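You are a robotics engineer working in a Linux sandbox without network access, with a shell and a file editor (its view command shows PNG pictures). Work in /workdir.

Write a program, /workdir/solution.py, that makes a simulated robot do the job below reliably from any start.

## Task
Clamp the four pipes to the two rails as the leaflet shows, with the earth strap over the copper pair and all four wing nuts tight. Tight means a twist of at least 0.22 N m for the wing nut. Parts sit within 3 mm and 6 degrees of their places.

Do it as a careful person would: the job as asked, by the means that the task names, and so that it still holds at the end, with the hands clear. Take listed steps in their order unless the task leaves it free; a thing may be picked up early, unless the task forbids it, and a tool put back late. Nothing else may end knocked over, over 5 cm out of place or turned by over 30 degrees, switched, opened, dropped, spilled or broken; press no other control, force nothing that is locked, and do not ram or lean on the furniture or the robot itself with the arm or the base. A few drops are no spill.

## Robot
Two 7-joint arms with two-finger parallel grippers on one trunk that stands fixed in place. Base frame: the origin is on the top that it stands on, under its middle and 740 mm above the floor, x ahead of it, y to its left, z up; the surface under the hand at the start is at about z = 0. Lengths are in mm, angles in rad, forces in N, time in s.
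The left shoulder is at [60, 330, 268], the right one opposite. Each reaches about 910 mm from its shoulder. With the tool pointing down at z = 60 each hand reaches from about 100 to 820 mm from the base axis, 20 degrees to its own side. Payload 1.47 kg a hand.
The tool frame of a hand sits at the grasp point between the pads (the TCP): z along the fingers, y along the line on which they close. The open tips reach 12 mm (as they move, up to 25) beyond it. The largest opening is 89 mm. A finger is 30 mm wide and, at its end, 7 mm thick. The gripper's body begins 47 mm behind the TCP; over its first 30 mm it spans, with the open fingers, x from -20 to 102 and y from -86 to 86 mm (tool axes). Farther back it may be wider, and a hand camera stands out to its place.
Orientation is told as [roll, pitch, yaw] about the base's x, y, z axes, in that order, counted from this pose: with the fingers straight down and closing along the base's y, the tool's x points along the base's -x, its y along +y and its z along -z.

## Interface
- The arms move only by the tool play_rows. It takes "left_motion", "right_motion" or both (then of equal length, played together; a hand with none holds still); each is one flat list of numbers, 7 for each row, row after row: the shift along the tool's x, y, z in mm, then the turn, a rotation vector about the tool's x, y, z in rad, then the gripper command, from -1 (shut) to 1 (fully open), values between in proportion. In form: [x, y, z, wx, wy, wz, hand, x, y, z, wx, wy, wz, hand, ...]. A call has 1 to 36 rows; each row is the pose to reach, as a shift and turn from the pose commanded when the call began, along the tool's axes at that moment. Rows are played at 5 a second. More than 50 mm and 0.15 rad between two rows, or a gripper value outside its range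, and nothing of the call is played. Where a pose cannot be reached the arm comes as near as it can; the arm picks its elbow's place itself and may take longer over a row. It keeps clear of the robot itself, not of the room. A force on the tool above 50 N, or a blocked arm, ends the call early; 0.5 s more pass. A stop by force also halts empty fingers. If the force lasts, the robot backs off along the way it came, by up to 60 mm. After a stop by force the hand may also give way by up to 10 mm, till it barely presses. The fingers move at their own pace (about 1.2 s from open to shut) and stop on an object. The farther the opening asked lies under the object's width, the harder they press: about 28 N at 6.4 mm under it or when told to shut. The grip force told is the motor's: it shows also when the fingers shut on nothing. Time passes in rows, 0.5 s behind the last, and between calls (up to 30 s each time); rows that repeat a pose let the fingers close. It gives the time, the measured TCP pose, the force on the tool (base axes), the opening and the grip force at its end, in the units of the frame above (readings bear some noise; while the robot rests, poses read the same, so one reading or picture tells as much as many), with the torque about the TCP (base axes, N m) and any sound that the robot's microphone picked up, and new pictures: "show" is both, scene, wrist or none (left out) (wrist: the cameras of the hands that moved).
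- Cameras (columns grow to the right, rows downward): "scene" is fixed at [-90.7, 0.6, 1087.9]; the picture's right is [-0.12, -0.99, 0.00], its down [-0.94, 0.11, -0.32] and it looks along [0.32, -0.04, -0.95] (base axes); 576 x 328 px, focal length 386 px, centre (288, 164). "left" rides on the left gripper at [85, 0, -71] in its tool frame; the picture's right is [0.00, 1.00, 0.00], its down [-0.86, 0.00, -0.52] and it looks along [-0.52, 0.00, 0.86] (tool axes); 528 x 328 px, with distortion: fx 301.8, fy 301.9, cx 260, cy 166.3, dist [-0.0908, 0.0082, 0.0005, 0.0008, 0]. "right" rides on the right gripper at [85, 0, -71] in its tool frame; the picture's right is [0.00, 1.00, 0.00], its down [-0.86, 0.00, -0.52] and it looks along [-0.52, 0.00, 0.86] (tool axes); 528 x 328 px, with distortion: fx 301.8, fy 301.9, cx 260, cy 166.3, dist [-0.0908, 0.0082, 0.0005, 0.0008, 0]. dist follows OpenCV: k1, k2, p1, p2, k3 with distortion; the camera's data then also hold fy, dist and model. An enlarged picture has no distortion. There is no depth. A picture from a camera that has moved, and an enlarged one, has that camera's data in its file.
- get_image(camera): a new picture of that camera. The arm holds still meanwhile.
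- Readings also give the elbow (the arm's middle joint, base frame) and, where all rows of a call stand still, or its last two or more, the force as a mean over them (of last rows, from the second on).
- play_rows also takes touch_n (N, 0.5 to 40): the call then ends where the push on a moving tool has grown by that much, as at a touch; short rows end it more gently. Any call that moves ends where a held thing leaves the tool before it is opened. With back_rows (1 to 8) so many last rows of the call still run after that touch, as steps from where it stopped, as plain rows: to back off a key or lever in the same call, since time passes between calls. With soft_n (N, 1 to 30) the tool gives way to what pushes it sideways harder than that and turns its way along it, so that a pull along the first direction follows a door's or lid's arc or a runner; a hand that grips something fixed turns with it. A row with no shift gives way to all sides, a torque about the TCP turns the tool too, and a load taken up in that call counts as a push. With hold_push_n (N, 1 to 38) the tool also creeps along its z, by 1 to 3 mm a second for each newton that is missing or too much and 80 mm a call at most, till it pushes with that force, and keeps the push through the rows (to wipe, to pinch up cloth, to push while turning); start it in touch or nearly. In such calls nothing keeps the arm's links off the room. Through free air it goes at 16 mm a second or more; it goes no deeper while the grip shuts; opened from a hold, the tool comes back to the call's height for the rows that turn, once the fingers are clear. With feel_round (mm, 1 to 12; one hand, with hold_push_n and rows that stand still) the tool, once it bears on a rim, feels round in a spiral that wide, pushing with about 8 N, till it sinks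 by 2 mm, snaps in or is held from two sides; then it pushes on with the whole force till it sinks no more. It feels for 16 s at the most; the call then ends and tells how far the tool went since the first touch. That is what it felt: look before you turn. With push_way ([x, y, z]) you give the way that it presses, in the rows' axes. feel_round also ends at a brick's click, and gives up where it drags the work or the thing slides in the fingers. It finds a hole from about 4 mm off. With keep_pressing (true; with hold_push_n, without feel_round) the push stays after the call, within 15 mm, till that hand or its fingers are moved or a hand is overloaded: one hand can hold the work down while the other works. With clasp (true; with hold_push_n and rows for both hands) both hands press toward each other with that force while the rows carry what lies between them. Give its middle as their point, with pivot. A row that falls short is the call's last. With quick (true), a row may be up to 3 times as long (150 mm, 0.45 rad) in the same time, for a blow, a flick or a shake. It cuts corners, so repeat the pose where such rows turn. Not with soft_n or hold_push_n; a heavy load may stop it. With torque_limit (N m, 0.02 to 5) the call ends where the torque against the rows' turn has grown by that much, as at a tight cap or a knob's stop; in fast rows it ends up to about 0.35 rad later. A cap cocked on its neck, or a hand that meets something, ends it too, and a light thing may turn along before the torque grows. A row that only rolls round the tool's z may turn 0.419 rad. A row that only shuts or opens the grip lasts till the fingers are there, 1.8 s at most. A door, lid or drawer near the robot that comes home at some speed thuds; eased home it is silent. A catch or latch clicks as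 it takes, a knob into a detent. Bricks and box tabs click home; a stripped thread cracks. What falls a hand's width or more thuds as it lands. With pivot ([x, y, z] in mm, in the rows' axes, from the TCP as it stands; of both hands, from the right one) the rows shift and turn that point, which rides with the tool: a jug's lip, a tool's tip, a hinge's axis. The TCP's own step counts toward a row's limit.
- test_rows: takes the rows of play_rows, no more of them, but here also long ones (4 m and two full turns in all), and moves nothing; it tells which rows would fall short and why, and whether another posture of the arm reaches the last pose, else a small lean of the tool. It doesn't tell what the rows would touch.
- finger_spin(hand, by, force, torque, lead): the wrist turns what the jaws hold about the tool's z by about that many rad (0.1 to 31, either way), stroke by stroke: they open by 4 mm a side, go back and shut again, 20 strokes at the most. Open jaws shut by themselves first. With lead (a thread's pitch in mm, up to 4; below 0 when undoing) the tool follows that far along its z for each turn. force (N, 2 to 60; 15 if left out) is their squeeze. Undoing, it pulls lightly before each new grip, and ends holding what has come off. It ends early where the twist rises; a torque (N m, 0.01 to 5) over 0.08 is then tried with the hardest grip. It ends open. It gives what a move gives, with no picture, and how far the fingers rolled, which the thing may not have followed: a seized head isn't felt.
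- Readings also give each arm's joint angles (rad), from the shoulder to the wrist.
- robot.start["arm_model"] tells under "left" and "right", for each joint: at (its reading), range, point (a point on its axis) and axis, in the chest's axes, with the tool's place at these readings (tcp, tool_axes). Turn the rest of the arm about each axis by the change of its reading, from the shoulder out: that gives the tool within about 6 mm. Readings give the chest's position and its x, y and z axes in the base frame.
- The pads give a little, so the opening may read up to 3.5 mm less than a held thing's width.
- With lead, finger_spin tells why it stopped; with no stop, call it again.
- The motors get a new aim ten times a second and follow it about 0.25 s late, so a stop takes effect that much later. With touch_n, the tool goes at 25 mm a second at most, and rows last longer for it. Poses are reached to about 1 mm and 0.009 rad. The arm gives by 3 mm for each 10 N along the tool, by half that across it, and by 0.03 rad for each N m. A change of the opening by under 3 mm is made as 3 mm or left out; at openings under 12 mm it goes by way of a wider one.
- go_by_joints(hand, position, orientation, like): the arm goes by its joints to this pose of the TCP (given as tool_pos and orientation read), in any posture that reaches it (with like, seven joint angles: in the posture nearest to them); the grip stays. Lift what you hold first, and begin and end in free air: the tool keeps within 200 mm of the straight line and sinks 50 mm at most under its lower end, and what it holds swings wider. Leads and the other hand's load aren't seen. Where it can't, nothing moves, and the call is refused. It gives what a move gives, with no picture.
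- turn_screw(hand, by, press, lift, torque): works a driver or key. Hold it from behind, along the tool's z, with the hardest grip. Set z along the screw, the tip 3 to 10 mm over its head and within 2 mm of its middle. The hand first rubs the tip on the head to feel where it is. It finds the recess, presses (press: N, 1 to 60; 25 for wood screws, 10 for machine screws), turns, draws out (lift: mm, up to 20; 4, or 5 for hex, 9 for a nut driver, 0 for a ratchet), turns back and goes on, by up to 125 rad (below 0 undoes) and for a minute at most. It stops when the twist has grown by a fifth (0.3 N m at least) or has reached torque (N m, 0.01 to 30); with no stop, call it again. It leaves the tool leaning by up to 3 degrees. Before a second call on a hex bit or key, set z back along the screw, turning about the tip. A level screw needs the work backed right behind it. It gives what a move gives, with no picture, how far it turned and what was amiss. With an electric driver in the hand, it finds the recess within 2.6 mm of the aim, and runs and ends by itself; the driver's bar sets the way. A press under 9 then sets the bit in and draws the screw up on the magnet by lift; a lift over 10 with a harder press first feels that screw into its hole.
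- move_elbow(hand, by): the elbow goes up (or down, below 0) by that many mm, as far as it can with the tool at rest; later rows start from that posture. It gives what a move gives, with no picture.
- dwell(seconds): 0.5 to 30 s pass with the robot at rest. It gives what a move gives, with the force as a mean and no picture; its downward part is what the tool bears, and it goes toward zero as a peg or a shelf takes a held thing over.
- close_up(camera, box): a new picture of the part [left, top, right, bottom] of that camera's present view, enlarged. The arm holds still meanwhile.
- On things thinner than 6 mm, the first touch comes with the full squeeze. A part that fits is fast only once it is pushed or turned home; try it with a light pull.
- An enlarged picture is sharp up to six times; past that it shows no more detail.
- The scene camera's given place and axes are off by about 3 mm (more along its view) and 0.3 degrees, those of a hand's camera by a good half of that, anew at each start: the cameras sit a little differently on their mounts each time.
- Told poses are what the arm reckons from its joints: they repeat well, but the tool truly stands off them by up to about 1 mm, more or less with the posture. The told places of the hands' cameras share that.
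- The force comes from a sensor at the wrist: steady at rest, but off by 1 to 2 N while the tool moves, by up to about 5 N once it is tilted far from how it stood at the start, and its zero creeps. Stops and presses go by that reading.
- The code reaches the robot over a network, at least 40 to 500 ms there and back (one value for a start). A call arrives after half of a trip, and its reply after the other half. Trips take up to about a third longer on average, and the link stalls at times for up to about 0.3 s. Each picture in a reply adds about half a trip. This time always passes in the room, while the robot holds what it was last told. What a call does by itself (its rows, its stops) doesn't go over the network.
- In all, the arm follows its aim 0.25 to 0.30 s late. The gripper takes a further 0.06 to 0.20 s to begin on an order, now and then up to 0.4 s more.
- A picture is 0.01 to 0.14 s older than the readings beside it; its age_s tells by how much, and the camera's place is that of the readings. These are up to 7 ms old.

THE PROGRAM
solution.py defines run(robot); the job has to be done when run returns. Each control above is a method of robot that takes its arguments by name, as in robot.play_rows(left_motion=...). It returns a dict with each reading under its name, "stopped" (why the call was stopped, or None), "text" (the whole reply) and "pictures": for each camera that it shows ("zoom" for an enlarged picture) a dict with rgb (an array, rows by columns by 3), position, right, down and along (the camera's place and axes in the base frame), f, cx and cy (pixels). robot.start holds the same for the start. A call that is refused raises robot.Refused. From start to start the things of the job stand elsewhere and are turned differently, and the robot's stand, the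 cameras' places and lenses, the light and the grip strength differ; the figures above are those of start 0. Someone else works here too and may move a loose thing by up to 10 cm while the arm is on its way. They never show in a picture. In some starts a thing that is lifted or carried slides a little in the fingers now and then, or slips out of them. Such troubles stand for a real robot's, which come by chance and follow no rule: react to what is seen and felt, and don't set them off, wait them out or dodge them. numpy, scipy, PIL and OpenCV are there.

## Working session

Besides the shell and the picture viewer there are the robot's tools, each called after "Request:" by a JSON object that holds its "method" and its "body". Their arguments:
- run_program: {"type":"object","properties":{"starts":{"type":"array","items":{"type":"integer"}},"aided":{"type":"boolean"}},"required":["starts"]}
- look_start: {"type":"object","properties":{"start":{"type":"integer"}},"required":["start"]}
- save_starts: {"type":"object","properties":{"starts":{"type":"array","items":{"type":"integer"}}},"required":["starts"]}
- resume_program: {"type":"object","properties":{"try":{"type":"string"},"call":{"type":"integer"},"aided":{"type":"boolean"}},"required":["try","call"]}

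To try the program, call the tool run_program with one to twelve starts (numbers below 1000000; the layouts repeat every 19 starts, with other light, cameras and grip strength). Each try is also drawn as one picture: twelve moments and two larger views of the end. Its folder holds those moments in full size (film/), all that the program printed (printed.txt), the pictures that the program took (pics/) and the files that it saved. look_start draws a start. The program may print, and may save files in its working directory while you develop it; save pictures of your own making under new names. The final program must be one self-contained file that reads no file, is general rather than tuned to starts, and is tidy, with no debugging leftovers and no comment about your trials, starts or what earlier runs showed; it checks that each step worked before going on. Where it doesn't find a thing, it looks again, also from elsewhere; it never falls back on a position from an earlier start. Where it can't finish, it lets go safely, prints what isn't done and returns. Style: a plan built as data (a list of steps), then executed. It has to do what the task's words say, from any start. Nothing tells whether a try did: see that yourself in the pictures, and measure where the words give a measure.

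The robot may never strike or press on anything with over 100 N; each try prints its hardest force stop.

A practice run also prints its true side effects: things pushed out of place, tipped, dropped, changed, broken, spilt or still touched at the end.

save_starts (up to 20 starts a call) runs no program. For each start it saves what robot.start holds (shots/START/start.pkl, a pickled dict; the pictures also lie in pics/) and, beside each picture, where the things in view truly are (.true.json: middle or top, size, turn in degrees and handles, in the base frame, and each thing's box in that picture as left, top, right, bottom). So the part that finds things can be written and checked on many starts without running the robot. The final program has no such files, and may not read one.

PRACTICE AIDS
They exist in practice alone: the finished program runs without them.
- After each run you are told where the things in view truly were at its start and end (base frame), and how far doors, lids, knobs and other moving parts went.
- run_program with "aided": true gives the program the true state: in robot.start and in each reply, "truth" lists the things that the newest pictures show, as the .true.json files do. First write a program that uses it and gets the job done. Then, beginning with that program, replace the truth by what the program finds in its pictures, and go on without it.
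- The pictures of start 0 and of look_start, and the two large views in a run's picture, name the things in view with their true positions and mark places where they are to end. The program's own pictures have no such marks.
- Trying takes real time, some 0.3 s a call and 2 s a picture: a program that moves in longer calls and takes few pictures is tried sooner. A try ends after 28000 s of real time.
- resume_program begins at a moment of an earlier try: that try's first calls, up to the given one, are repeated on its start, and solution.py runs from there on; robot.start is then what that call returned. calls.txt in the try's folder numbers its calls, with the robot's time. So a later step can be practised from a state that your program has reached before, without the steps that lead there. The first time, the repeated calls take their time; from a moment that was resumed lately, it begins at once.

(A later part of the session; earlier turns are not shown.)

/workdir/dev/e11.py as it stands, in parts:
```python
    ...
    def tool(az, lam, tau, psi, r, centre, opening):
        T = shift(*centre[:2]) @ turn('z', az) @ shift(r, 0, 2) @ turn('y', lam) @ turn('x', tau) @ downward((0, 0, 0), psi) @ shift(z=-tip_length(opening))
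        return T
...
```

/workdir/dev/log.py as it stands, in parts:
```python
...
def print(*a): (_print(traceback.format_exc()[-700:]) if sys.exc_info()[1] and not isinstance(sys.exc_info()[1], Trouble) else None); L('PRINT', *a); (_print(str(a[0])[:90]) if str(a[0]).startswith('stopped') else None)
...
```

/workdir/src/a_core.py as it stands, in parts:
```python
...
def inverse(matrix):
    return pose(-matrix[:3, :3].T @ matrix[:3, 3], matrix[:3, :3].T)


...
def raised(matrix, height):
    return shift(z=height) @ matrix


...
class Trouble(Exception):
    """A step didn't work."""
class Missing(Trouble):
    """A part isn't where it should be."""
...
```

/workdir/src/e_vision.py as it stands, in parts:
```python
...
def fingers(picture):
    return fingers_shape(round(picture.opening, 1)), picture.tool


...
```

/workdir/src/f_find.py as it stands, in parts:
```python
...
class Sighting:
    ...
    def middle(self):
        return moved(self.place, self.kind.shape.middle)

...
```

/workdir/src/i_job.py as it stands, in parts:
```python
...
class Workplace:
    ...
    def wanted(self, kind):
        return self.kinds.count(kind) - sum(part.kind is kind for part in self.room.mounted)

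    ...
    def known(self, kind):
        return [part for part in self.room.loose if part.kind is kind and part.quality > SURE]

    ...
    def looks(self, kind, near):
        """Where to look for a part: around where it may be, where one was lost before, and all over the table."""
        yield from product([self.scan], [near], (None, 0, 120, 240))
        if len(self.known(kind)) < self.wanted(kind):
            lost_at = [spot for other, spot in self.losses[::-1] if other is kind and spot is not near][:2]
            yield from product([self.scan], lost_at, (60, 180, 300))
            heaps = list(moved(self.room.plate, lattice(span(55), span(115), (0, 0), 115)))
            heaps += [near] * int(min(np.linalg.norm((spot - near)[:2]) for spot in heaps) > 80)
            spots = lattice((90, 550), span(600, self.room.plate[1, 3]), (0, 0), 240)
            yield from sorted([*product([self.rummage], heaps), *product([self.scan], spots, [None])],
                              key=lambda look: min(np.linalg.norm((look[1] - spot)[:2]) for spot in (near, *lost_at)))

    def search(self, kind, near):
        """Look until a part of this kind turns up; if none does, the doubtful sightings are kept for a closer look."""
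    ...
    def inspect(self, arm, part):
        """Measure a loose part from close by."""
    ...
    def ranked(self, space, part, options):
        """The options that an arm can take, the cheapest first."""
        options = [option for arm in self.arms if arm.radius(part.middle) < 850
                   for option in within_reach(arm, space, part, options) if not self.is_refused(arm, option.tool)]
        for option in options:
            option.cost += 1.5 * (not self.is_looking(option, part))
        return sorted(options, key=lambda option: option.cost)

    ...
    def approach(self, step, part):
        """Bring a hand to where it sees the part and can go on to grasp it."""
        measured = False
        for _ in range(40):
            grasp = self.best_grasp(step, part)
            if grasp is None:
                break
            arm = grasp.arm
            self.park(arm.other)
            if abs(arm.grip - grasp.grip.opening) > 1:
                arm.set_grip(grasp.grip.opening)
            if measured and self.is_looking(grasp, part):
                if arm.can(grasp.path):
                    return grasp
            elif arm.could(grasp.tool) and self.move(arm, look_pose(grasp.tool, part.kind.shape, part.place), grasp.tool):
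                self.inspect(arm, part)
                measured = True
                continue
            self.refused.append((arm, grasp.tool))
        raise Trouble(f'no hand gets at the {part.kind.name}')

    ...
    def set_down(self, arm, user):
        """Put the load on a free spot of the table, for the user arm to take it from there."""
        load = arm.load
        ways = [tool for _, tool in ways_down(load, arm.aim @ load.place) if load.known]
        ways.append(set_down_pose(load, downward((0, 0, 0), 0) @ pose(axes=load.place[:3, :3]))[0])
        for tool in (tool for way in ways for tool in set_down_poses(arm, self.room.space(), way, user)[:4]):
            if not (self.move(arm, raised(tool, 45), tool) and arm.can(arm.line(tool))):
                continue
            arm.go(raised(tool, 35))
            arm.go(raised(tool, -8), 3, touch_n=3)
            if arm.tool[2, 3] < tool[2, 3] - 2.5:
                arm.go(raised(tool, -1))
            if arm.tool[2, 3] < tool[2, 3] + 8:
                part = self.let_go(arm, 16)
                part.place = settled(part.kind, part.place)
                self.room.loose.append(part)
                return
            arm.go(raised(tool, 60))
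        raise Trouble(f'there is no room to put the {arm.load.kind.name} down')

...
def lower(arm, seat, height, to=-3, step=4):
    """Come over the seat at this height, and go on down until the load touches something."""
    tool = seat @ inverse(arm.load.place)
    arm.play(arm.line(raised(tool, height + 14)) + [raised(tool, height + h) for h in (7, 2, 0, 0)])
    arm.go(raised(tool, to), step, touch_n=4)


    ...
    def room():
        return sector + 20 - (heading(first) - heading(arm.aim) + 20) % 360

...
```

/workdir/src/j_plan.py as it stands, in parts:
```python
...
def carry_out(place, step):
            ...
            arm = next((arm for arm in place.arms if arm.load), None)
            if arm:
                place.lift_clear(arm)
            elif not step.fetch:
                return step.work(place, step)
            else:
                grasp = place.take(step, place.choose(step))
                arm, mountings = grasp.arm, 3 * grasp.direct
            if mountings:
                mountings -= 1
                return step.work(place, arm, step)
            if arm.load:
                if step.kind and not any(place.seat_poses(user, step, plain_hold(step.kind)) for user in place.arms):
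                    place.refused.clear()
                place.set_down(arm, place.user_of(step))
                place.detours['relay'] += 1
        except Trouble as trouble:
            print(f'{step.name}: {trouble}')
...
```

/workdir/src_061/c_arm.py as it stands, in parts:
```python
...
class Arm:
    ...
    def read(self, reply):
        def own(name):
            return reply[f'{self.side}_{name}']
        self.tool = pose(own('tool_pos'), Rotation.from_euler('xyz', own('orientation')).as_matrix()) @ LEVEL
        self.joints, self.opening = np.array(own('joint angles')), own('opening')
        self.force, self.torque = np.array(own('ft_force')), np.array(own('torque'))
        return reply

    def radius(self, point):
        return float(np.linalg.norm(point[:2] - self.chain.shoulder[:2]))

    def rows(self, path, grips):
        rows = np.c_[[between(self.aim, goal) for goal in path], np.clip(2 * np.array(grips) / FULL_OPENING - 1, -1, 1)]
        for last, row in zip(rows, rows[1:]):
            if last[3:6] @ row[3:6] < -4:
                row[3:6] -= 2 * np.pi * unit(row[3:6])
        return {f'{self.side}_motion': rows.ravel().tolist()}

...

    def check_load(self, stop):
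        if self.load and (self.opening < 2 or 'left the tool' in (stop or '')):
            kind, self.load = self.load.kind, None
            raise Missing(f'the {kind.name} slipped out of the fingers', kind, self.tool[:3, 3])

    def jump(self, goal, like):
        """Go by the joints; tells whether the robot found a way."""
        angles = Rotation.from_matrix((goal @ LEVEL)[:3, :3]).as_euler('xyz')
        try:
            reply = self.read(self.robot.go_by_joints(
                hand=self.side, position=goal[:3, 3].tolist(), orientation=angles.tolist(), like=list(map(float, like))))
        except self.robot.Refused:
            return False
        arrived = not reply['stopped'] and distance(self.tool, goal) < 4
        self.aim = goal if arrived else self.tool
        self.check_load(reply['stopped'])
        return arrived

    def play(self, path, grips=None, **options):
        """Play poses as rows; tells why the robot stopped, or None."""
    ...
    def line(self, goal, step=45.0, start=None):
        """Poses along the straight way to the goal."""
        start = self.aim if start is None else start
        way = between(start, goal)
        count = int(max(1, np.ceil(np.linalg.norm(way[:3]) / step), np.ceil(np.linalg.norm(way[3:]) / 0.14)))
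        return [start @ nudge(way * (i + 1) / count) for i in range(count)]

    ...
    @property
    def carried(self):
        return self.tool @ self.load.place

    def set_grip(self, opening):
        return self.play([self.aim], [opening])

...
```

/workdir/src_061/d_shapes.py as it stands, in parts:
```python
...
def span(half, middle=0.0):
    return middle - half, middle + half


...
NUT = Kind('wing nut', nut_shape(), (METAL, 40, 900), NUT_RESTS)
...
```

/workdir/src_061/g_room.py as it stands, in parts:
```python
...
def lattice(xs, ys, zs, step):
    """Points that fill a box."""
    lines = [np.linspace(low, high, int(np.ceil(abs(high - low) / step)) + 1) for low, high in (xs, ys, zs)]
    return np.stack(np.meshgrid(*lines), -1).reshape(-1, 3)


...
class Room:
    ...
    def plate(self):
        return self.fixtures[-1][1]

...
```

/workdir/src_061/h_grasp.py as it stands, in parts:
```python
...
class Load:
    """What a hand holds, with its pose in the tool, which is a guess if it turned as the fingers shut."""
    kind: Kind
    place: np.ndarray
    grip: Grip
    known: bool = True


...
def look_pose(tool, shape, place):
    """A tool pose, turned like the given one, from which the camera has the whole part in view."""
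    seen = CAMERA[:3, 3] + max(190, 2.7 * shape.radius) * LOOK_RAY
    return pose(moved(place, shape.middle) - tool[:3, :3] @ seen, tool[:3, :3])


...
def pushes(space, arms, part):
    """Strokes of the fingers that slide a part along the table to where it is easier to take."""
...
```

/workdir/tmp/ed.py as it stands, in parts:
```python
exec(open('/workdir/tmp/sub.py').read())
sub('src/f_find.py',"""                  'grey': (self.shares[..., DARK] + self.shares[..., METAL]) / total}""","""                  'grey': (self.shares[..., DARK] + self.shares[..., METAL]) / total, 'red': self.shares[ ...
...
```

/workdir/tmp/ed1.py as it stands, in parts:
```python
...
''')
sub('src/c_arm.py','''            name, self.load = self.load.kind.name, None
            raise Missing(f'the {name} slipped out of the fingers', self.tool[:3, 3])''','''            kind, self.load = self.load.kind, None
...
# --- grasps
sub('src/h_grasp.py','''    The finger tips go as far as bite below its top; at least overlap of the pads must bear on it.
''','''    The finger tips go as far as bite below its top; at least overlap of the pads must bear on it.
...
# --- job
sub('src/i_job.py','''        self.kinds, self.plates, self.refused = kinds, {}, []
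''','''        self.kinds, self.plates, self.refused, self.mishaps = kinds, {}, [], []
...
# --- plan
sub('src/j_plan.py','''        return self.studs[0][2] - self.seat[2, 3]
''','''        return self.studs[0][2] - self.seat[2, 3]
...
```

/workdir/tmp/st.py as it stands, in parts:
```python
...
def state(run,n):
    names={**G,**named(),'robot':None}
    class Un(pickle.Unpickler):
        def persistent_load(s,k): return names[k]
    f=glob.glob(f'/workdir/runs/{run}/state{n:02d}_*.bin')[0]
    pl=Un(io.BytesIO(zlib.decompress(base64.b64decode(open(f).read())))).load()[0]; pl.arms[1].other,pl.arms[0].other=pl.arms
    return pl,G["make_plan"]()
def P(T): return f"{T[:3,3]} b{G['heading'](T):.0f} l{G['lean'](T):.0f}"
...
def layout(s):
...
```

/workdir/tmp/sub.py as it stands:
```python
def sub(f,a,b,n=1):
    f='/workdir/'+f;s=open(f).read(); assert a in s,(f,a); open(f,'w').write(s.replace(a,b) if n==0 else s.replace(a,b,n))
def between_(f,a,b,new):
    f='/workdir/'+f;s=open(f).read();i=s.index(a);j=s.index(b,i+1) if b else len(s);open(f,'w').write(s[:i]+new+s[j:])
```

```bash
cd /workdir && grep -n "left the tool\|slipped" runs/067_start147/log.txt | head -10 | cut -c1-260; n=$(grep -n "left the tool" runs/067_start147/log.txt | head -1 | cut -d: -f1); sed -n "$((n-8)),$((n+22))p" runs/067_start147/log.txt | cut -c1-260; echo ------; awk -F'[][|]' '$3>=938' runs/067_start152/log.txt | head -24 | cut -c1-230
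```

```text
53:[327|190]     go_b r  [ 411.  -277.4  163.3] F [ 0.  -0.7  0.4] Tz 0.0 w 0.0 q7 -1.381 ['stopped (right hand): the held thing left the tool']
54:[327|190] PRINT large saddle on the far rail: the large saddle slipped out of the fingers
86:[465|271]     play l {'touch_n': 3} [520.8 -15.4  27.5] F [1.3 0.1 1. ] Tz -0.07 w 20.5 q7 -2.677 ['st 13 (left hand): the held thing left the tool']
87:[465|271] PRINT room beside the plate: the wing nut slipped out of the fingers
91:[574|310]     go_b l  [283.2 851.6 353. ] F [-3.9  2.   1.4] Tz 0.02 w 0.0 q7 -0.005 ['heard: thud', 'stopped (left hand): the held thing left the tool']
[298|173]    test right hand would fall short: row 1 (row 1: joint 7 at its end (1 is at the shoulder); short by 134.0 mm and 0.646 rad; another posture of the arm reaches the last pose)
[305|177] PRINT large saddle on the far rail: the large saddle isn't where it was seen
[305|177] SEARCH large saddle [ 249.2 -689.7   13.1] {}
[308|179] found [ 294. -774.] q0.90 u1.0
[315|182] inspect large saddle [ 294.6 -773.6   13. ] moved [ 1.   0.2 -0.5] q0.92 up1.00 
[317|184] PICK large saddle right w 30.0 [ 294.6 -773.6   35.5] b39 l0 cost 1.5 direct
[320|185]     play r {'touch_n': 4} [ 294.6 -773.5   35.4] F [ 0.2 -0.2  0.2] Tz 0.0 w 46.4 q7 -1.756 
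[323|188]   load [-1.  -0.4 -0.4  0.1  0.5 -0. ] borne 0.94 w30.0 
[327|190]     go_b r  [ 411.  -277.4  163.3] F [ 0.  -0.7  0.4] Tz 0.0 w 0.0 q7 -1.381 ['stopped (right hand): the held thing left the tool']
[327|190] PRINT large saddle on the far rail: the large saddle slipped out of the fingers
[327|190] SEARCH large saddle [ 411.  -277.4  163.3] {}
[329|192] found [ 463. -273.] q0.77 u1.0
[338|196] inspect large saddle [ 462.5 -273.3   13.1] moved [-0.8 -0.4 -0.4] q0.83 up1.00 
[340|198] PICK large saddle right w 30.0 [ 462.6 -278.9   40.8] b-89 l20 cost 4.1 direct
[342|199]     play r {'touch_n': 4} [ 462.3 -279.    40.9] F [ 0.  -0.3  0.8] Tz -0.01 w 46.4 q7 1.023 
[346|202]   load [ 1.6  0.3 -0.2 -0.1 -0.4  0.1] borne 0.92 w30.0 
[355|209]   stud [ 0.  -0.2  0. ] 0.49
[357|212]   stud [-0.5  0.2  0. ] 0.52
[357|213]   load [-0.2 -0.   0.   0.   0.1 -0. ] borne 0.92 w30.0 
[366|215]     play r {'touch_n': 4} [ 404.9 -259.3   62.2] F [-0.3 -0.3  1.1] Tz 0.0 w 30.0 q7 -0.824 ['st 19 (right hand): touch']
[366|215]   lowered over 1.4 (from 72.7) [ 0.4 -0.1]
[366|215]   seated 1.4 [-0.3 -0.3  1.1]
[371|220]   confirm [ 0.6  0.5  0.3 -0.1 -0.1 -0.1] 0.93 
[371|220] PRINT done: large saddle on the far rail
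[378|224] inspect wing nut [ 453.3 -160.     6.4] moved [-0.8  0.4 -0.3] q0.85 up-0.18 
[382|226] PUSH wing nut right [ 453.3 -160.     6.4] [ 449.5 -193.6   28.3] b164 l0 by [ 49.7 167.8   0. ] cost 19.2
[385|227]     play r {'touch_n': 3} [ 449.8 -193.7   28.5] F [ 0.1 -0.2  0.4] Tz 0.0 w 0.0 q7 -2.512 
[389|228]     play r {'touch_n': 12} [ 462.6 -149.5   30.7] F [0.1 0.1 1.2] Tz 0.0 w 0.0 q7 -2.438 ['st 17 (right hand): touch']
[393|231] SEARCH wing nut [ 462.4 -129.     6.4] {}
[395|233] found [ 110. -180.] q0.86 u-0.2; [200. -38.] q0.86 u-0.2; [ 470. -383.] q0.95 u-0.2; [ 460. -139.] q0.91 u-0.2
[403|237] inspect wing nut [ 459.8 -138.8    6.5] moved [-0.5  0.2 -0.3] q0.86 up-0.19 
------
[1447|938]   nut [-0.   0.1 -1.9 -0.  -0.   1.5] 0.36 
[1447|938] PRINT done: wing nut on the near large top tight
[1460|945]    test right hand would fall short: row 1 (row 1: joint 2, 4 at its end (1 is at the shoulder); short by 334.0 mm and 1.396 rad; another posture of the arm reaches the last pose)
[1460|945]   NO WAY right [  -5.2 -197.4   93.7] b94 l33 from [ 149.9 -890.   370. ] b-81 l0 [-1.377, 0.361, -0.047, 1.162, 0.017, 1.618, -0.009]
[1463|947]    test right hand would fall short: row 1 (row 1: joint 2, 4 at its end (1 is at the shoulder); short by 302.0 mm and 0.646 rad; another posture of the arm reaches the last pose)
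[1473|953] inspect wing nut [  28.9 -237.1    6.6] moved [ 1.6  0.9 -0.2] q0.84 up-0.17 
[1476|955] PUSH wing nut right [  28.9 -237.1    6.6] [  -2.  -228.5   32.5] b-4 l47 by [194.5 -14.3   0. ] cost 32.6
[1478|956]     play r {'touch_n': 3} [  -1.6 -228.6   32.8] F [ 0.8 -0.6  2.5] Tz -0.04 w 14.8 q7 1.328 
[1486|957]     play r {'touch_n': 12} [ 106.2 -236.1   32.3] F [ 0.7 -0.7  2.6] Tz -0.04 w 14.8 q7 1.192 
[1493|958]     play r {'touch_n': 12} [ 193.  -242.6   33. ] F [ 0.8 -0.7  2.5] Tz -0.05 w 14.8 q7 1.075 
[1495|961] SEARCH wing nut [ 165.4 -247.2    6.6] {}
[1498|963] found [  78. -256.] q0.89 u-0.2
[1505|967] inspect wing nut [  77.6 -255.4    6.7] moved [-0.6  0.9 -0.1] q0.76 up-0.17 
[1505|968]    test right hand would fall short: row 4, 5, 6, 7, 8 (row 4: the arm would meet the robot's body; short by 12.0 mm and 0.0 rad; another posture of the arm reaches the last pose)
[1519|975]    test left hand would fall short: row 1 (row 1: the arm would meet the robot's body; short by 690.0 mm and 1.763 rad; another posture of the arm reaches the last pose)
[1530|983] inspect wing nut [  77.6 -257.3    6.7] moved [ 0.  -1.9  0. ] q0.83 up-0.17 
[1530|984]    test left hand would fall short: row 5, 6, 7, 8 (row 5: the arm would meet the robot's body; short by 41.0 mm and 0.0 rad; another posture of the arm reaches the last pose)
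[1543|992]    test right hand would fall short: row 1 (row 1: joint 2, 4 at its end (1 is at the shoulder); short by 340.0 mm and 0.436 rad; another posture of the arm reaches the last pose)
[1558|998] inspect wing nut [  78.3 -256.9    6.8] moved [0.7 0.4 0.1] q0.76 up-0.18 
[1558|999]    test right hand would fall short: row 1 (row 1: the arm would meet the robot's body; short by 17.0 mm and 0.087 rad; no clear posture reaches the last pose from here; it does with the tool turned by [0.0, -0.192, 0.1
[1558|1000]    test right hand would fall short: row 1 (row 1: the arm would meet the robot's body; short by 14.0 mm and 0.436 rad; another posture of the arm reaches the last pose)
[1564|1002] inspect wing nut [  77.6 -255.5    6.7] moved [-0.7  1.4 -0. ] q0.77 up-0.17 
[1569|1005] inspect wing nut [  78.4 -256.7    6.8] moved [ 0.8 -1.3  0.1] q0.75 up-0.19 
[1575|1008] inspect wing nut [  77.7 -255.5    6.9] moved [-0.7  1.2  0. ] q0.77 up-0.17 
```

```bash
cd /workdir && cp -r src src_067 && cat > tmp/p68.py <<'EOF'
exec(open('/workdir/tmp/sub.py').read())
between_('src/c_arm.py', "    def check_load(self, stop):", "    def jump(self", '''    def check_load(self, stop):
        """Notice a load that has fallen, or that has turned and is held somehow else."""
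        load, loosened = self.load, 'left the tool' in (stop or '')
        if load and loosened and self.opening >= 2:
            self.read(self.robot.play_rows(**self.rows([self.aim], [0])))
        if load and self.opening < 2:
            self.load = None
            raise Missing(f'the {load.kind.name} slipped out of the fingers', load.kind, self.tool[:3, 3])
        if load and (loosened or abs(self.opening - load.grip.width) > 4.5):
            load.known = False

''')
sub('src/c_arm.py', '''    def carried(self):
        return self.tool @ self.load.place
''', '''    def carried(self):
        if not self.load.known:
            raise Trouble(f'the {self.load.kind.name} has turned in the fingers')
        return self.tool @ self.load.place
''')
sub('src/i_job.py', '''    tool = seat @ inverse(arm.load.place)
    arm.play(arm.line(raised(tool, height + 14))''', '''    tool = seat @ inverse(arm.carried) @ arm.tool
    arm.play(arm.line(raised(tool, height + 14))''')
sub('src/i_job.py', "            if arm.tool[2, 3] < tool[2, 3] + 8:", "            if arm.tool[2, 3] < tool[2, 3] + (8 if load.known else 30):")
sub('src/j_plan.py', "            if mountings:\n", "            if mountings and arm.load.known:\n")
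sub('src/h_grasp.py', "which is a guess if it turned as the fingers shut.", "which is a guess once it has turned in the fingers.")
sub('src/i_job.py', '''        if len(self.known(kind)) < self.wanted(kind):
            lost_at''', '''        if len(self.known(kind)) < self.wanted(kind) and self.detours['vain search'] < 3:
            lost_at''')
sub('src/i_job.py', "spots = lattice((90, 550), span(600, self.room.plate[1, 3]), (0, 0), 240)", "spots = lattice((90, 550), span(840), (0, 0), 240)")
sub('src/i_job.py', '''for spot in (near, *lost_at)))
''', '''for spot in (near, *lost_at)))
            self.detours['vain search'] += 1
''')
sub('src/i_job.py', '''        measured = False
        for _ in range(40):''', '''        measured = 0
        for _ in range(40):''')
sub('src/i_job.py', '''                self.inspect(arm, part)
                measured = True
                continue''', '''                if measured < 4:
                    self.inspect(arm, part)
                measured += 1
                continue''')
EOF
python3 tmp/p68.py; for r in $(ls -d runs/0[456]*_start{0,19,38,57,114,133,152} 2>/dev/null); do echo $r; grep -A6 "PUSH wing nut right \[ *[0-9][0-9]\.[0-9]* -2" $r/log.txt 2>/dev/null | grep -v "test\|SEARCH" | cut -c1-170 | head -12; done
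```

```text
runs/042_start0
runs/043_start0
runs/044_start0
runs/045_start0
runs/046_start0
[1414|852] PUSH wing nut right [  29.6 -236.4    6.2] [  -1.  -227.7   32.5] b-4 l47 by [194.5 -14.6   0. ] cost 26.7
[1416|853]     play r {'touch_n': 3} [  -1.  -227.    32.3] F [0.2 0.  0.3] Tz -0.06 w 15.1 q7 1.325 
[1424|854]     play r {'touch_n': 12} [ 178.9 -241.    32.4] F [ 0.4 -0.3  0. ] Tz -0.1 w 15.1 q7 1.098 
[1426|855]     play r {'touch_n': 12} [ 193.9 -242.5   32.4] F [ 0.3 -0.2  0.5] Tz -0.08 w 15.1 q7 1.077 
[1431|859] found [  81. -255.] q0.84 u-0.2
[1438|863] inspect wing nut [  81.2 -254.9    6.5] moved [ 0.5  0.5 -0.3] q0.56 up-0.18 
runs/053_start0
[1476|894] PUSH wing nut right [  28.6 -235.6    6.6] [  -3.9 -248.1   31.1] b108 l33 by [175.2  85.7   0. ] cost 26.5
[1478|895]     play r {'touch_n': 3} [  -4.  -248.1   31.1] F [ 0.1 -1.4 -0.3] Tz 0.1 w 0.0 q7 0.407 
[1486|896]     play r {'touch_n': 12} [ 157.6 -168.5   30.7] F [ 0.2 -1.5 -0.6] Tz 0.1 w 0.0 q7 0.11 
[1488|897]     play r {'touch_n': 12} [ 171.5 -162.3   31.2] F [ 0.2 -1.6 -0.6] Tz 0.09 w 0.0 q7 0.086 
[1506|907] found [  99. -233.] q0.90 u-0.2
[1517|914] inspect wing nut [  99.  -234.4    6. ] moved [-0.4 -1.4 -0.8] q0.80 up-0.41 
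runs/060_start19
runs/061_start19
runs/062_start114
[1379|845] PUSH wing nut right [  29.1 -236.9    6.5] [  -3.4 -249.3   31.1] b108 l33 by [175.2  85.7   0. ] cost 26.1
[1381|846]     play r {'touch_n': 3} [  -3.1 -249.1   31.2] F [0.2 0.2 0.6] Tz -0.03 w 0.0 q7 0.412 
[1389|847]     play r {'touch_n': 12} [ 158.3 -170.2   31.4] F [0.1 0.2 0.5] Tz -0.04 w 0.0 q7 0.103 
[1390|848]     play r {'touch_n': 12} [ 172.1 -163.5   31.4] F [-0.1  0.4  0.7] Tz -0.04 w 0.0 q7 0.08 
[1411|859] found [ 116. -226.] q0.79 u-0.2
runs/064_start133
[1630|948] PUSH wing nut right [  27.4 -236.8    6.4] [  -5.1 -249.2   31.1] b107 l33 by [175.3  85.3   0. ] cost 26.0
[1632|949]     play r {'touch_n': 3} [  -4.7 -249.    31.2] F [ 0.1 -0.1 -0.2] Tz -0.04 w 0.0 q7 0.415 
[1640|950]     play r {'touch_n': 12} [  92.2 -202.1   31.3] F [-0.3  0.   0.8] Tz -0.03 w 0.0 q7 0.216 
[1647|951]     play r {'touch_n': 12} [ 170.4 -163.8   30.7] F [ 0.  -0.2 -0.3] Tz -0.01 w 0.0 q7 0.086 
[1667|962] found [ 121. -221.] q0.68 u-0.2
runs/067_start152
[1476|955] PUSH wing nut right [  28.9 -237.1    6.6] [  -2.  -228.5   32.5] b-4 l47 by [194.5 -14.3   0. ] cost 32.6
[1478|956]     play r {'touch_n': 3} [  -1.6 -228.6   32.8] F [ 0.8 -0.6  2.5] Tz -0.04 w 14.8 q7 1.328 
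[1486|957]     play r {'touch_n': 12} [ 106.2 -236.1   32.3] F [ 0.7 -0.7  2.6] Tz -0.04 w 14.8 q7 1.192 
[1493|958]     play r {'touch_n': 12} [ 193.  -242.6   33. ] F [ 0.8 -0.7  2.5] Tz -0.05 w 14.8 q7 1.075 
[1498|963] found [  78. -256.] q0.89 u-0.2
[1505|967] inspect wing nut [  77.6 -255.4    6.7] moved [-0.6  0.9 -0.1] q0.76 up-0.17 
```

```bash
cd /workdir && cat tmp/st.py; cat src/b_kin.py; awk -F'[][|]' '$3>=938 && $3<=953' runs/067_start152/log.txt | cut -c1-330; sed -n 936,955p runs/067_start152/calls.txt | cut -c1-250
```

```text
"""offline: load a saved state.  place,plan=state('033_start13',3)"""
import glob,pickle,io,zlib,base64,sys
import __main__ as M
src=''.join(open(f).read()+'\n\n' for f in sorted(glob.glob('/workdir/src/[a-z]_*.py')))
exec(compile(src,'sol','exec'),M.__dict__)
G=M.__dict__
G['np'].set_printoptions(precision=1,suppress=True,linewidth=200)
def named():
    d = {k: v for k, v in G.items() if isinstance(v, (G['Kind'], G['Shape']))}
    d.update({k+'.shape': v.shape for k, v in d.items() if isinstance(v, G['Kind'])})
    d.update({f'{k.name}.g{i}': g for k, gs in G['GRIPS'].items() for i, g in enumerate(gs)})
    return d
def state(run,n):
    names={**G,**named(),'robot':None}
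    class Un(pickle.Unpickler):
        def persistent_load(s,k): return names[k]
    f=glob.glob(f'/workdir/runs/{run}/state{n:02d}_*.bin')[0]
    pl=Un(io.BytesIO(zlib.decompress(base64.b64decode(open(f).read())))).load()[0]; pl.arms[1].other,pl.arms[0].other=pl.arms
    return pl,G["make_plan"]()
def P(T): return f"{T[:3,3]} b{G['heading'](T):.0f} l{G['lean'](T):.0f}"
def pics(run): return pickle.load(open(f'/workdir/runs/{run}/pics.pkl','rb'))
def layout(s):
    class Fake: start=pickle.load(open(f'/workdir/shots/{s}/start.pkl','rb'))
    d=pickle.load(open(f'/workdir/tmp/lay/{s}.pkl','rb')); plan=G['make_plan']()
    place=G['Workplace'](Fake,[st.kind for st in plan if st.fetch]); kinds={k.name:k for k in place.kinds}
    for a in place.arms:
        a.aim=a.tool=a.parking; a.joints=a.chain.postures(a.aim)[0][0]
        if a.side in d['plates']: place.plates[a]=d['plates'][a.side]
    place.room.fixtures+=list(zip((G['RACK'],G['LEAFLET'],G['PLATE']),d['fix'])); place.room.clutter=d['clutter']
    place.room.loose=[G['Sighting'](kinds[k],p,q) for k,p,q in d['loose']]
    return place,plan
__all__=[k for k in {**G,**globals()} if not k.startswith('_')]
globals().update({k:v for k,v in G.items() if k not in globals()})
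# ---------------------------------------------------------------------------------------------
# Kinematics
# ---------------------------------------------------------------------------------------------

WRIST_LENGTH = 247


def turned_over(joints):
    """The side to which the wrist is turned over in each posture, or 0."""
    return np.sign(joints[..., 4]) * (np.abs(joints[..., 4]) > 2.2)


class Chain:
    """Forward and inverse kinematics of one arm, for many postures at once."""

    def __init__(self, start, side):
        model = start['arm_model'][side]
        chest = pose(start['chest position'], np.array(start['chest axes'], float).T)
        self.at, self.limits = np.array(model['at']), np.array(model['range'])
        self.points = moved(chest, model['point'])
        self.axes = unit(np.array(model['axis']) @ chest[:3, :3].T)
        self.tool = chest @ pose(model['tcp'], Rotation.from_matrix(np.array(model['tool_axes']).T).as_matrix())
        self.skew = np.cross(np.eye(3)[None], self.axes[:, None])
        self.shoulder, self.clockwise = self.points[0], np.sign(self.axes[6] @ self.tool[:3, 2])

    def forward(self, joints):
        """Tool poses, and a point and the axis of each joint."""
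        count = len(joints)
        axes, offset = np.tile(np.eye(3), (count, 1, 1)), np.zeros((count, 3))
        points, directions = np.empty((count, 7, 3)), np.empty((count, 7, 3))
        for i, skew in enumerate(self.skew):
            points[:, i], directions[:, i] = axes @ self.points[i] + offset, axes @ self.axes[i]
            angle = (joints[:, i] - self.at[i])[:, None, None]
            axes = axes @ (np.eye(3) + np.sin(angle) * skew + (1 - np.cos(angle)) * (skew @ skew))
            offset = points[:, i] - axes @ self.points[i]
        tools = np.tile(np.eye(4), (count, 1, 1))
        tools[:, :3, :3], tools[:, :3, 3] = axes @ self.tool[:3, :3], axes @ self.tool[:3, 3] + offset
        return tools, points, directions

    def postures(self, goals, like=None):
        """Postures with the elbow up that reach the goals, and which of them do.

        Near the shoulder the wrist is turned over, so that the arm folds less; or it is as in the postures like.
        """
        goals = np.asarray(goals).reshape(-1, 4, 4)
        wrist = goals[:, :3, 3] - WRIST_LENGTH * goals[:, :3, 2] - self.shoulder
        bearings = np.arctan2(wrist[:, 1], wrist[:, 0]) * np.sign(self.axes[0, 2])
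        joints, reached = np.zeros((len(goals), 7)), np.zeros(len(goals), bool)
        for twist, over in ((0, 0), (1.3, 0), (-1.3, 0), (2.85, 1), (-2.85, -1)):
            left = ~reached & (np.linalg.norm(wrist, axis=1) < (240 if over and like is None else 780))
            left &= ((abs(twist) != 1.3) | (lean(goals) > 25)) & (like is None or turned_over(like) == over)
            if left.any():
                seed = (0.4 * over, -0.3, -0.6 * over, 2.6, twist, -0.8, 0) if over else (0, 0, 0, 2.0, twist, 1.1, 0)
                joints[left], found = self.solve(goals[left], seed + np.outer(bearings[left], np.eye(7)[0]))
                reached[left] = found & (turned_over(joints[left]) == over)
        return joints, reached

    def solve(self, goals, seeds):
        """Postures near the seeds that reach the goals, and which of them do."""
        goals, joints = np.asarray(goals), np.array(seeds, float)
        held = np.arange(len(joints)), np.where(turned_over(joints), 4, 2)
        for _ in range(30):
            tools, points, directions = self.forward(joints)
            twist = Rotation.from_matrix(goals[:, :3, :3] @ tools[:, :3, :3].transpose(0, 2, 1)).as_rotvec()
            error = np.c_[(goals[:, :3, 3] - tools[:, :3, 3]) / 200, twist]
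            if np.abs(error).max() < 1e-4:
                break
            jacobian = np.concatenate([np.cross(directions, tools[:, None, :3, 3] - points) / 200, directions], 2)
            jacobian[held] = 0
            square = jacobian.transpose(0, 2, 1) @ jacobian + 2e-3 * np.eye(6)
            step = (jacobian @ np.linalg.solve(square, error[..., None]))[..., 0]
            joints += step * np.minimum(1, 0.5 / (np.abs(step).max(1, keepdims=True) + 1e-9))
            joints[:, :6] = np.clip(joints[:, :6], self.limits[:6, 0], self.limits[:6, 1])
            joints[:, 6] = (joints[:, 6] + np.pi) % (2 * np.pi) - np.pi
        within = np.abs(joints[:, 6]) < self.limits[6, 1] - 0.05
        return joints, (np.linalg.norm(error, axis=1) < 3e-3) & within


[1447|938]   nut [-0.   0.1 -1.9 -0.  -0.   1.5] 0.36 
[1447|938] PRINT done: wing nut on the near large top tight
[1460|945]    test right hand would fall short: row 1 (row 1: joint 2, 4 at its end (1 is at the shoulder); short by 334.0 mm and 1.396 rad; another posture of the arm reaches the last pose)
[1460|945]   NO WAY right [  -5.2 -197.4   93.7] b94 l33 from [ 149.9 -890.   370. ] b-81 l0 [-1.377, 0.361, -0.047, 1.162, 0.017, 1.618, -0.009]
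[1463|947]    test right hand would fall short: row 1 (row 1: joint 2, 4 at its end (1 is at the shoulder); short by 302.0 mm and 0.646 rad; another posture of the arm reaches the last pose)
[1473|953] inspect wing nut [  28.9 -237.1    6.6] moved [ 1.6  0.9 -0.2] q0.84 up-0.17 
936 1445.8 s play_rows
937 1446.9 s play_rows
938 1447.0 s close_up
939 1450.8 s go_by_joints
940 1452.2 s go_by_joints
941 1453.9 s go_by_joints
942 1456.8 s go_by_joints
943 1459.0 s go_by_joints
944 1460.5 s play_rows
945 1460.5 s test_rows
946 1463.4 s play_rows
947 1463.5 s test_rows
948 1464.4 s go_by_joints
949 1467.3 s go_by_joints
950 1470.1 s go_by_joints
951 1471.7 s go_by_joints
952 1472.9 s go_by_joints
953 1473.0 s close_up
954 1475.1 s test_rows
955 1476.1 s play_rows
```

```bash
cd /workdir/tmp && cat > t152.py <<'EOF'
from st import *
import time
place,plan=state('067_start152',20)
step=plan[20]; print(step.name)
nut=[p for p in place.room.loose if p.kind is NUT]; 
for p in nut: print(p.middle,p.quality,p.place[:3,:3].round(2).tolist())
part=max(nut,key=lambda p:p.quality)
for a in place.arms:
    print(a.side,P(a.aim),a.chain.shoulder)
space=place.room.space(without=part)
st=sorted(pushes(space,place.arms,part),key=lambda s:s.cost)
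print(len(st))
opts=place.ranked(space,part,st)
print(len(opts))
for o in opts[:25]:
    print(o.arm.side,o.grip.width,P(o.tool),np.array(o.push),f'{o.cost:.1f}',np.round(o.posture,1), 'look',P(look_pose(o.tool,NUT.shape,part.place)))
EOF
python3 t152.py
```

```text
wing nut on the far large top
[  27.3 -238.     6.8] 0.9068884039568175 [[-0.46, 0.15, 0.88], [0.89, 0.08, 0.45], [-0.0, 0.98, -0.17]]
[ 206.7 -627.1    6.8] 0.3743825859478388 [[-1.0, 0.02, 0.09], [0.09, 0.17, 0.98], [0.0, 0.98, -0.17]]
[223.9 622.8   6.8] 0.3094732581974422 [[-0.13, -0.17, -0.98], [-0.99, 0.02, 0.13], [0.0, 0.98, -0.17]]
[340.6 623.3   6.8] 0.30803171375172983 [[-0.12, 0.17, 0.98], [0.99, 0.02, 0.12], [-0.0, 0.98, -0.17]]
[344.8 740.    6.8] 0.3141737767221457 [[-0.93, 0.06, 0.35], [0.36, 0.16, 0.92], [-0.0, 0.98, -0.17]]
[406.7 709.1   6.8] 0.3134818023139664 [[-0.69, -0.13, -0.71], [-0.72, 0.12, 0.68], [-0.0, 0.98, -0.17]]
[276.1 654.5   6.8] 0.3092716498619527 [[1.0, 0.02, 0.1], [0.1, -0.17, -0.98], [0.0, 0.98, -0.17]]
[220.8 741.9   6.8] 0.3156549175933702 [[0.75, -0.11, -0.65], [-0.66, -0.13, -0.74], [0.0, 0.98, -0.17]]
left [274.7 -66.5 150.9] b-96 l0 [ 59.9 330.  268. ]
right [ 149.9 -890.   370. ] b-81 l0 [  59.9 -330.   268. ]
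897
47
right 0 [  -7.9 -242.4   31.1] b94 l33 [190.7  40.9   0. ] 29.6 [ 2.2 -0.3  0.   3.   0.   1.   0.5] look [  -5.2 -197.4   93.7] b94 l33
right 0 [  -8.7 -238.5   31.1] b94 l33 [190.7  40.9   0. ] 31.4 [ 2.2 -0.2  0.   3.   0.   1.   0.5] look [  -5.2 -197.4   93.7] b94 l33
right 15 [  -3.8 -230.1   32.5] b-3 l47 [194.8  -9.9   0. ] 34.0 [ 1.6 -0.   0.   2.9  0.3  1.1  1.3] look [  44.9 -167.3   77.1] b-3 l47
right 15 [  -3.8 -230.1   32.5] b177 l47 [194.8  -9.9   0. ] 34.1 [ 1.6 -0.   0.   2.9  0.3  1.1 -1.8] look [  54.  -167.7   74.7] b177 l47
left 15 [  -0.4 -237.4   34.3] b-168 l41 [180.9  38.8   0. ] 35.7 [ 1.4  0.6  0.   2.2 -1.  -0.5 -0.3] look [  63.6 -178.5   80.3] b-168 l41
right 15 [  -3.6 -226.1   32.5] b-3 l47 [194.8  -9.9   0. ] 35.9 [ 1.6 -0.   0.   2.9  0.3  1.1  1.3] look [  44.9 -167.3   77.1] b-3 l47
right 15 [  -3.6 -226.1   32.5] b177 l47 [194.8  -9.9   0. ] 36.0 [ 1.6 -0.   0.   2.9  0.3  1.1 -1.8] look [  54.  -167.7   74.7] b177 l47
right 0 [  -0.9 -219.9   29.6] b72 l45 [185.6 -59.9   0. ] 36.4 [ 1.6 -0.   0.   2.9  0.3  1.1  0.1] look [  48.3 -173.1   81.6] b72 l45
right 15 [  -2.9 -221.4   29.4] b162 l45 [185.6 -59.9   0. ] 36.5 [ 1.6 -0.   0.   2.9  0.3  1.1 -1.4] look [  53.8 -171.4   78.3] b162 l45
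right 15 [  -2.9 -221.4   29.4] b-18 l45 [185.6 -59.9   0. ] 36.6 [ 1.6 -0.   0.   2.9  0.3  1.1  1.7] look [  44.9 -168.5   78.3] b-18 l45
right 15 [  -0.4 -237.4   34.3] b-168 l41 [180.9  38.8   0. ] 36.7 [ 1.6 -0.2  0.   3.   0.4  1.  -2.2] look [  63.6 -178.5   80.3] b-168 l41
right 15 [  -0.7 -222.3   32.5] b-18 l47 [185.6 -59.9   0. ] 37.4 [ 1.5 -0.   0.   2.9  0.4  1.1  1.4] look [  62.6 -174.2   77.1] b-18 l47
left 15 [  -0.7 -222.3   32.5] b162 l47 [185.6 -59.9   0. ] 37.4 [ 1.4  0.7  0.   2.2 -1.  -0.7 -1. ] look [  71.3 -177.    74.7] b162 l47
right 15 [  -0.7 -222.3   32.5] b162 l47 [185.6 -59.9   0. ] 37.5 [ 1.5 -0.   0.   2.9  0.4  1.1 -1.8] look [  71.3 -177.    74.7] b162 l47
right 15 [  -1.5 -229.3   33.4] b-3 l52 [174.8  -8.8   0. ] 37.9 [1.5 0.1 0.  2.8 0.4 1.1 1. ] look [  62.6 -168.2   71.1] b-3 l52
left 15 [  -1.5 -229.3   33.4] b177 l52 [174.8  -8.8   0. ] 37.9 [ 1.4  0.7  0.   2.3 -0.8 -0.8 -0.8] look [  70.8 -168.6   66.4] b177 l52
right 0 [   0.4 -216.1   29.6] b72 l45 [185.6 -59.9   0. ] 38.3 [ 1.6 -0.   0.   2.8  0.3  1.1  0.1] look [  48.3 -173.1   81.6] b72 l45
right 15 [  -1.5 -229.3   33.4] b177 l52 [174.8  -8.8   0. ] 38.3 [ 1.5  0.1  0.   2.8  0.4  1.1 -2.1] look [  70.8 -168.6   66.4] b177 l52
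right 15 [  -1.7 -217.6   29.4] b162 l45 [185.6 -59.9   0. ] 38.5 [ 1.6 -0.   0.   2.9  0.3  1.1 -1.4] look [  53.8 -171.4   78.3] b162 l45
right 15 [  -1.7 -217.6   29.4] b-18 l45 [185.6 -59.9   0. ] 38.5 [ 1.6 -0.   0.   2.8  0.3  1.1  1.7] look [  44.9 -168.5   78.3] b-18 l45
right 15 [  -0.4 -237.4   34.3] b12 l41 [141.8  30.4   0. ] 38.9 [ 1.6 -0.2  0.   3.   0.4  1.   0.9] look [  55.6 -180.2   85. ] b12 l41
right 15 [   0.6 -218.5   32.5] b-18 l47 [185.6 -59.9   0. ] 39.3 [ 1.5 -0.   0.   2.9  0.4  1.1  1.4] look [  62.6 -174.2   77.1] b-18 l47
left 15 [   0.6 -218.5   32.5] b162 l47 [185.6 -59.9   0. ] 39.3 [ 1.4  0.7  0.   2.3 -1.  -0.7 -1. ] look [  71.3 -177.    74.7] b162 l47
right 15 [   0.6 -218.5   32.5] b162 l47 [185.6 -59.9   0. ] 39.5 [ 1.5 -0.   0.   2.9  0.4  1.1 -1.8] look [  71.3 -177.    74.7] b162 l47
right 15 [  -0.1 -230.2   34.3] b-3 l41 [194.8  -9.9   0. ] 39.5 [ 1.4 -0.2  0.   3.   0.5  1.   0.9] look [  69.6 -189.5   85. ] b-3 l41
```

```bash
cd /workdir && cat dev/e20.py | head -40; cat tmp/mk.sh; grep -A40 "PUSH wing nut right \[ *29.6" runs/046_start0/log.txt | grep -v "test\|SEARCH" | cut -c1-170 | sed -n 6,36p
```

```text
# parts let fall on the mat in odd turns, then righted
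import random
def _run(robot):
    rnd=random.Random(str(robot.start['left_joint angles'])+str(robot.start['pictures']['scene']['position']))
    plan=make_plan(); place=Workplace(robot,[s.kind for s in plan if s.fetch]); place.survey()
    def fetch(step,part=None):
        place.refused,place.detours,missing=[],Counter(),None
        for n in range(7):
            try:
                if missing: m,missing=missing,None; place.search(m.kind,m.near)
                arm=next((a for a in place.arms if a.load),None)
                if not arm:
                    mine=[p for p in place.known(step.kind) if not any(np.linalg.norm(p.middle-o)<12 for o in untouched)]
                    g=place.take(step,mine[0] if mine else place.choose(step)); arm=g.arm
                    if g.direct: return arm,n
                if arm.load: place.set_down(arm,place.user_of(step)); place.detours['relay']+=1
            except Trouble as t:
                print('trouble',t); missing=t if isinstance(t,Missing) else None
        raise Trouble('not righted')
    for kind,roll in CASES:
        step=next(s for s in plan if s.kind is kind)
        untouched=[]
        try: arm,_=fetch(step)
        except Trouble: continue
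        untouched=[p.middle for p in place.known(kind)]
        tool=downward((0,0,75),0)@turn('x',roll*rnd.choice((1,-1)))
        for tt in set_down_poses(arm,place.room.space(),raised(tool,-0),arm):
            if place.move(arm,tt): break
        arm.load=None; arm.set_grip(min(88,arm.opening+30)); arm.go(raised(arm.aim,80))
        place.search(kind,tt[:3,3]); t0=_S['clock']
        print('DROPPED',kind.name,[(p.middle.round().tolist(),p.place[2,:3].round(1).tolist()) for p in place.known(kind)])
        try: arm,n=fetch(step); print('RIGHTED',kind.name,n,round(_S['clock']-t0)); place.set_down(arm,arm)
        except Trouble as t: print('FAILED',kind.name); [place.withdraw(a) for a in place.arms]
    for arm in place.arms: place.withdraw(arm)
CASES=[(STRAP,70),(SMALL_TOP,70),(STRAP,85),(LARGE_TOP,75),(SMALL_SADDLE,75),(STRAP,60),(LARGE_SADDLE,85)]
#!/bin/bash
cd /workdir; for f in src/[a-z]_*.py; do python3 -c "import sys;print(open('$f').read().rstrip()+'\n\n')"; done | python3 -c "import sys;print(sys.stdin.read().rstrip())" > solution.py
for f in "$@"; do cat dev/$f.py >> solution.py; done
python3 -c "compile(open('solution.py').read(),'s','exec')"; wc -l solution.py
[1438|863] inspect wing nut [  81.2 -254.9    6.5] moved [ 0.5  0.5 -0.3] q0.56 up-0.18 
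[1461|876] inspect wing nut [  80.8 -256.3    6.5] moved [-0.4 -1.4 -0. ] q0.80 up-0.18 
[1484|888] inspect wing nut [  79.9 -255.2    6.4] moved [-0.9  1.1 -0. ] q0.76 up-0.18 
[1484|889] PRINT wing nut on the far large top: no hand gets at the wing nut
[1502|896] found [  80. -255.] q0.76 u-0.2; [433.  61.] q0.93 u-0.4; [433.  93.] q0.56 u-0.4
[1509|899] inspect wing nut [  80.7 -255.5    6.4] moved [ 0.9 -0.3 -0. ] q0.56 up-0.18 
[1531|911] inspect wing nut [  81.  -256.1    6.6] moved [ 0.2 -0.6  0.1] q0.79 up-0.18 
[1553|923] inspect wing nut [  80.  -255.3    6.5] moved [-1.   0.9 -0. ] q0.77 up-0.19 
[1553|924] PRINT wing nut on the far large top: no hand gets at the wing nut
[1579|933] found [  80. -255.] q0.77 u-0.2; [433.  61.] q0.93 u-0.4; [433.  93.] q0.56 u-0.4
[1586|936] inspect wing nut [  81.1 -254.7    6.4] moved [ 1.1  0.6 -0.1] q0.56 up-0.18 
[1609|948] inspect wing nut [  80.8 -256.2    6.7] moved [-0.3 -1.5  0.2] q0.80 up-0.18 
[1634|960] inspect wing nut [  79.9 -255.3    6.6] moved [-1.   0.9 -0.1] q0.78 up-0.19 
[1634|961] PRINT wing nut on the far large top: no hand gets at the wing nut
[1660|970] found [  80. -255.] q0.78 u-0.2; [433.  61.] q0.93 u-0.4; [433.  94.] q0.66 u-0.4
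[1668|973] inspect wing nut [  81.2 -254.7    6.5] moved [ 1.4  0.6 -0.1] q0.56 up-0.18 
```

```bash
cd /workdir/tmp && cat > tl.py <<'EOF'
from st import *
for s in range(19):
    try: place,plan=layout(s)
    except Exception as e: print(s,e); continue
    out=[]
    for p in place.room.loose:
        if p.quality>0.6:
            r=min(a.radius(p.middle) for a in place.arms); m=np.linalg.norm(p.middle[:2])
            if r<150 or m<130: out.append(f'{p.kind.name} {p.middle[:2].round()} r{r:.0f} m{m:.0f}')
    print(s,out)
EOF
python3 tl.py
```

```text
0 ['small top [  41. -117.] r214 m124', 'wing nut [  30. -236.] r99 m238', 'wing nut [ 81. -11.] r320 m82']
1 ['small top [113.  43.] r292 m121', 'wing nut [157. 305.] r100 m343', 'wing nut [137. 248.] r113 m283', 'earth strap [145. 451.] r148 m473']
2 []
3 ['large saddle [ 207. -319.] r148 m381', 'small top [107. -32.] r302 m111']
4 ['wing nut [ 79. 222.] r109 m236']
5 ['small saddle [91. 86.] r246 m125', 'earth strap [149. 246.] r122 m288', 'wing nut [ 84. 412.] r85 m420']
6 ['earth strap [ 161. -257.] r124 m303', 'small top [  66. -458.] r128 m462']
7 ['small saddle [112. -33.] r302 m116', 'wing nut [166. 362.] r110 m398']
8 ['wing nut [ 88. -75.] r256 m116', 'wing nut [  44. -228.] r103 m232', 'wing nut [  92. -443.] r117 m452']
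9 ['large saddle [ 202. -292.] r147 m355', 'wing nut [128. 248.] r106 m279']
10 ['earth strap [133. 209.] r141 m248']
11 ['earth strap [198. 351.] r140 m403']
12 [Errno 2] No such file or directory: '/workdir/tmp/lay/12.pkl'
13 ['small top [ 140. -214.] r141 m255', 'large saddle [  67. -107.] r223 m126', 'wing nut [179. 303.] r122 m352']
14 []
15 ['wing nut [ 149. -383.] r104 m411']
16 ['wing nut [ 193. -275.] r144 m336', 'wing nut [ 107. -446.] r125 m458']
17 ['wing nut [ 142. -230.] r130 m270']
18 ['wing nut [  39. -464.] r136 m466', 'wing nut [ 120. -446.] r131 m462']
```

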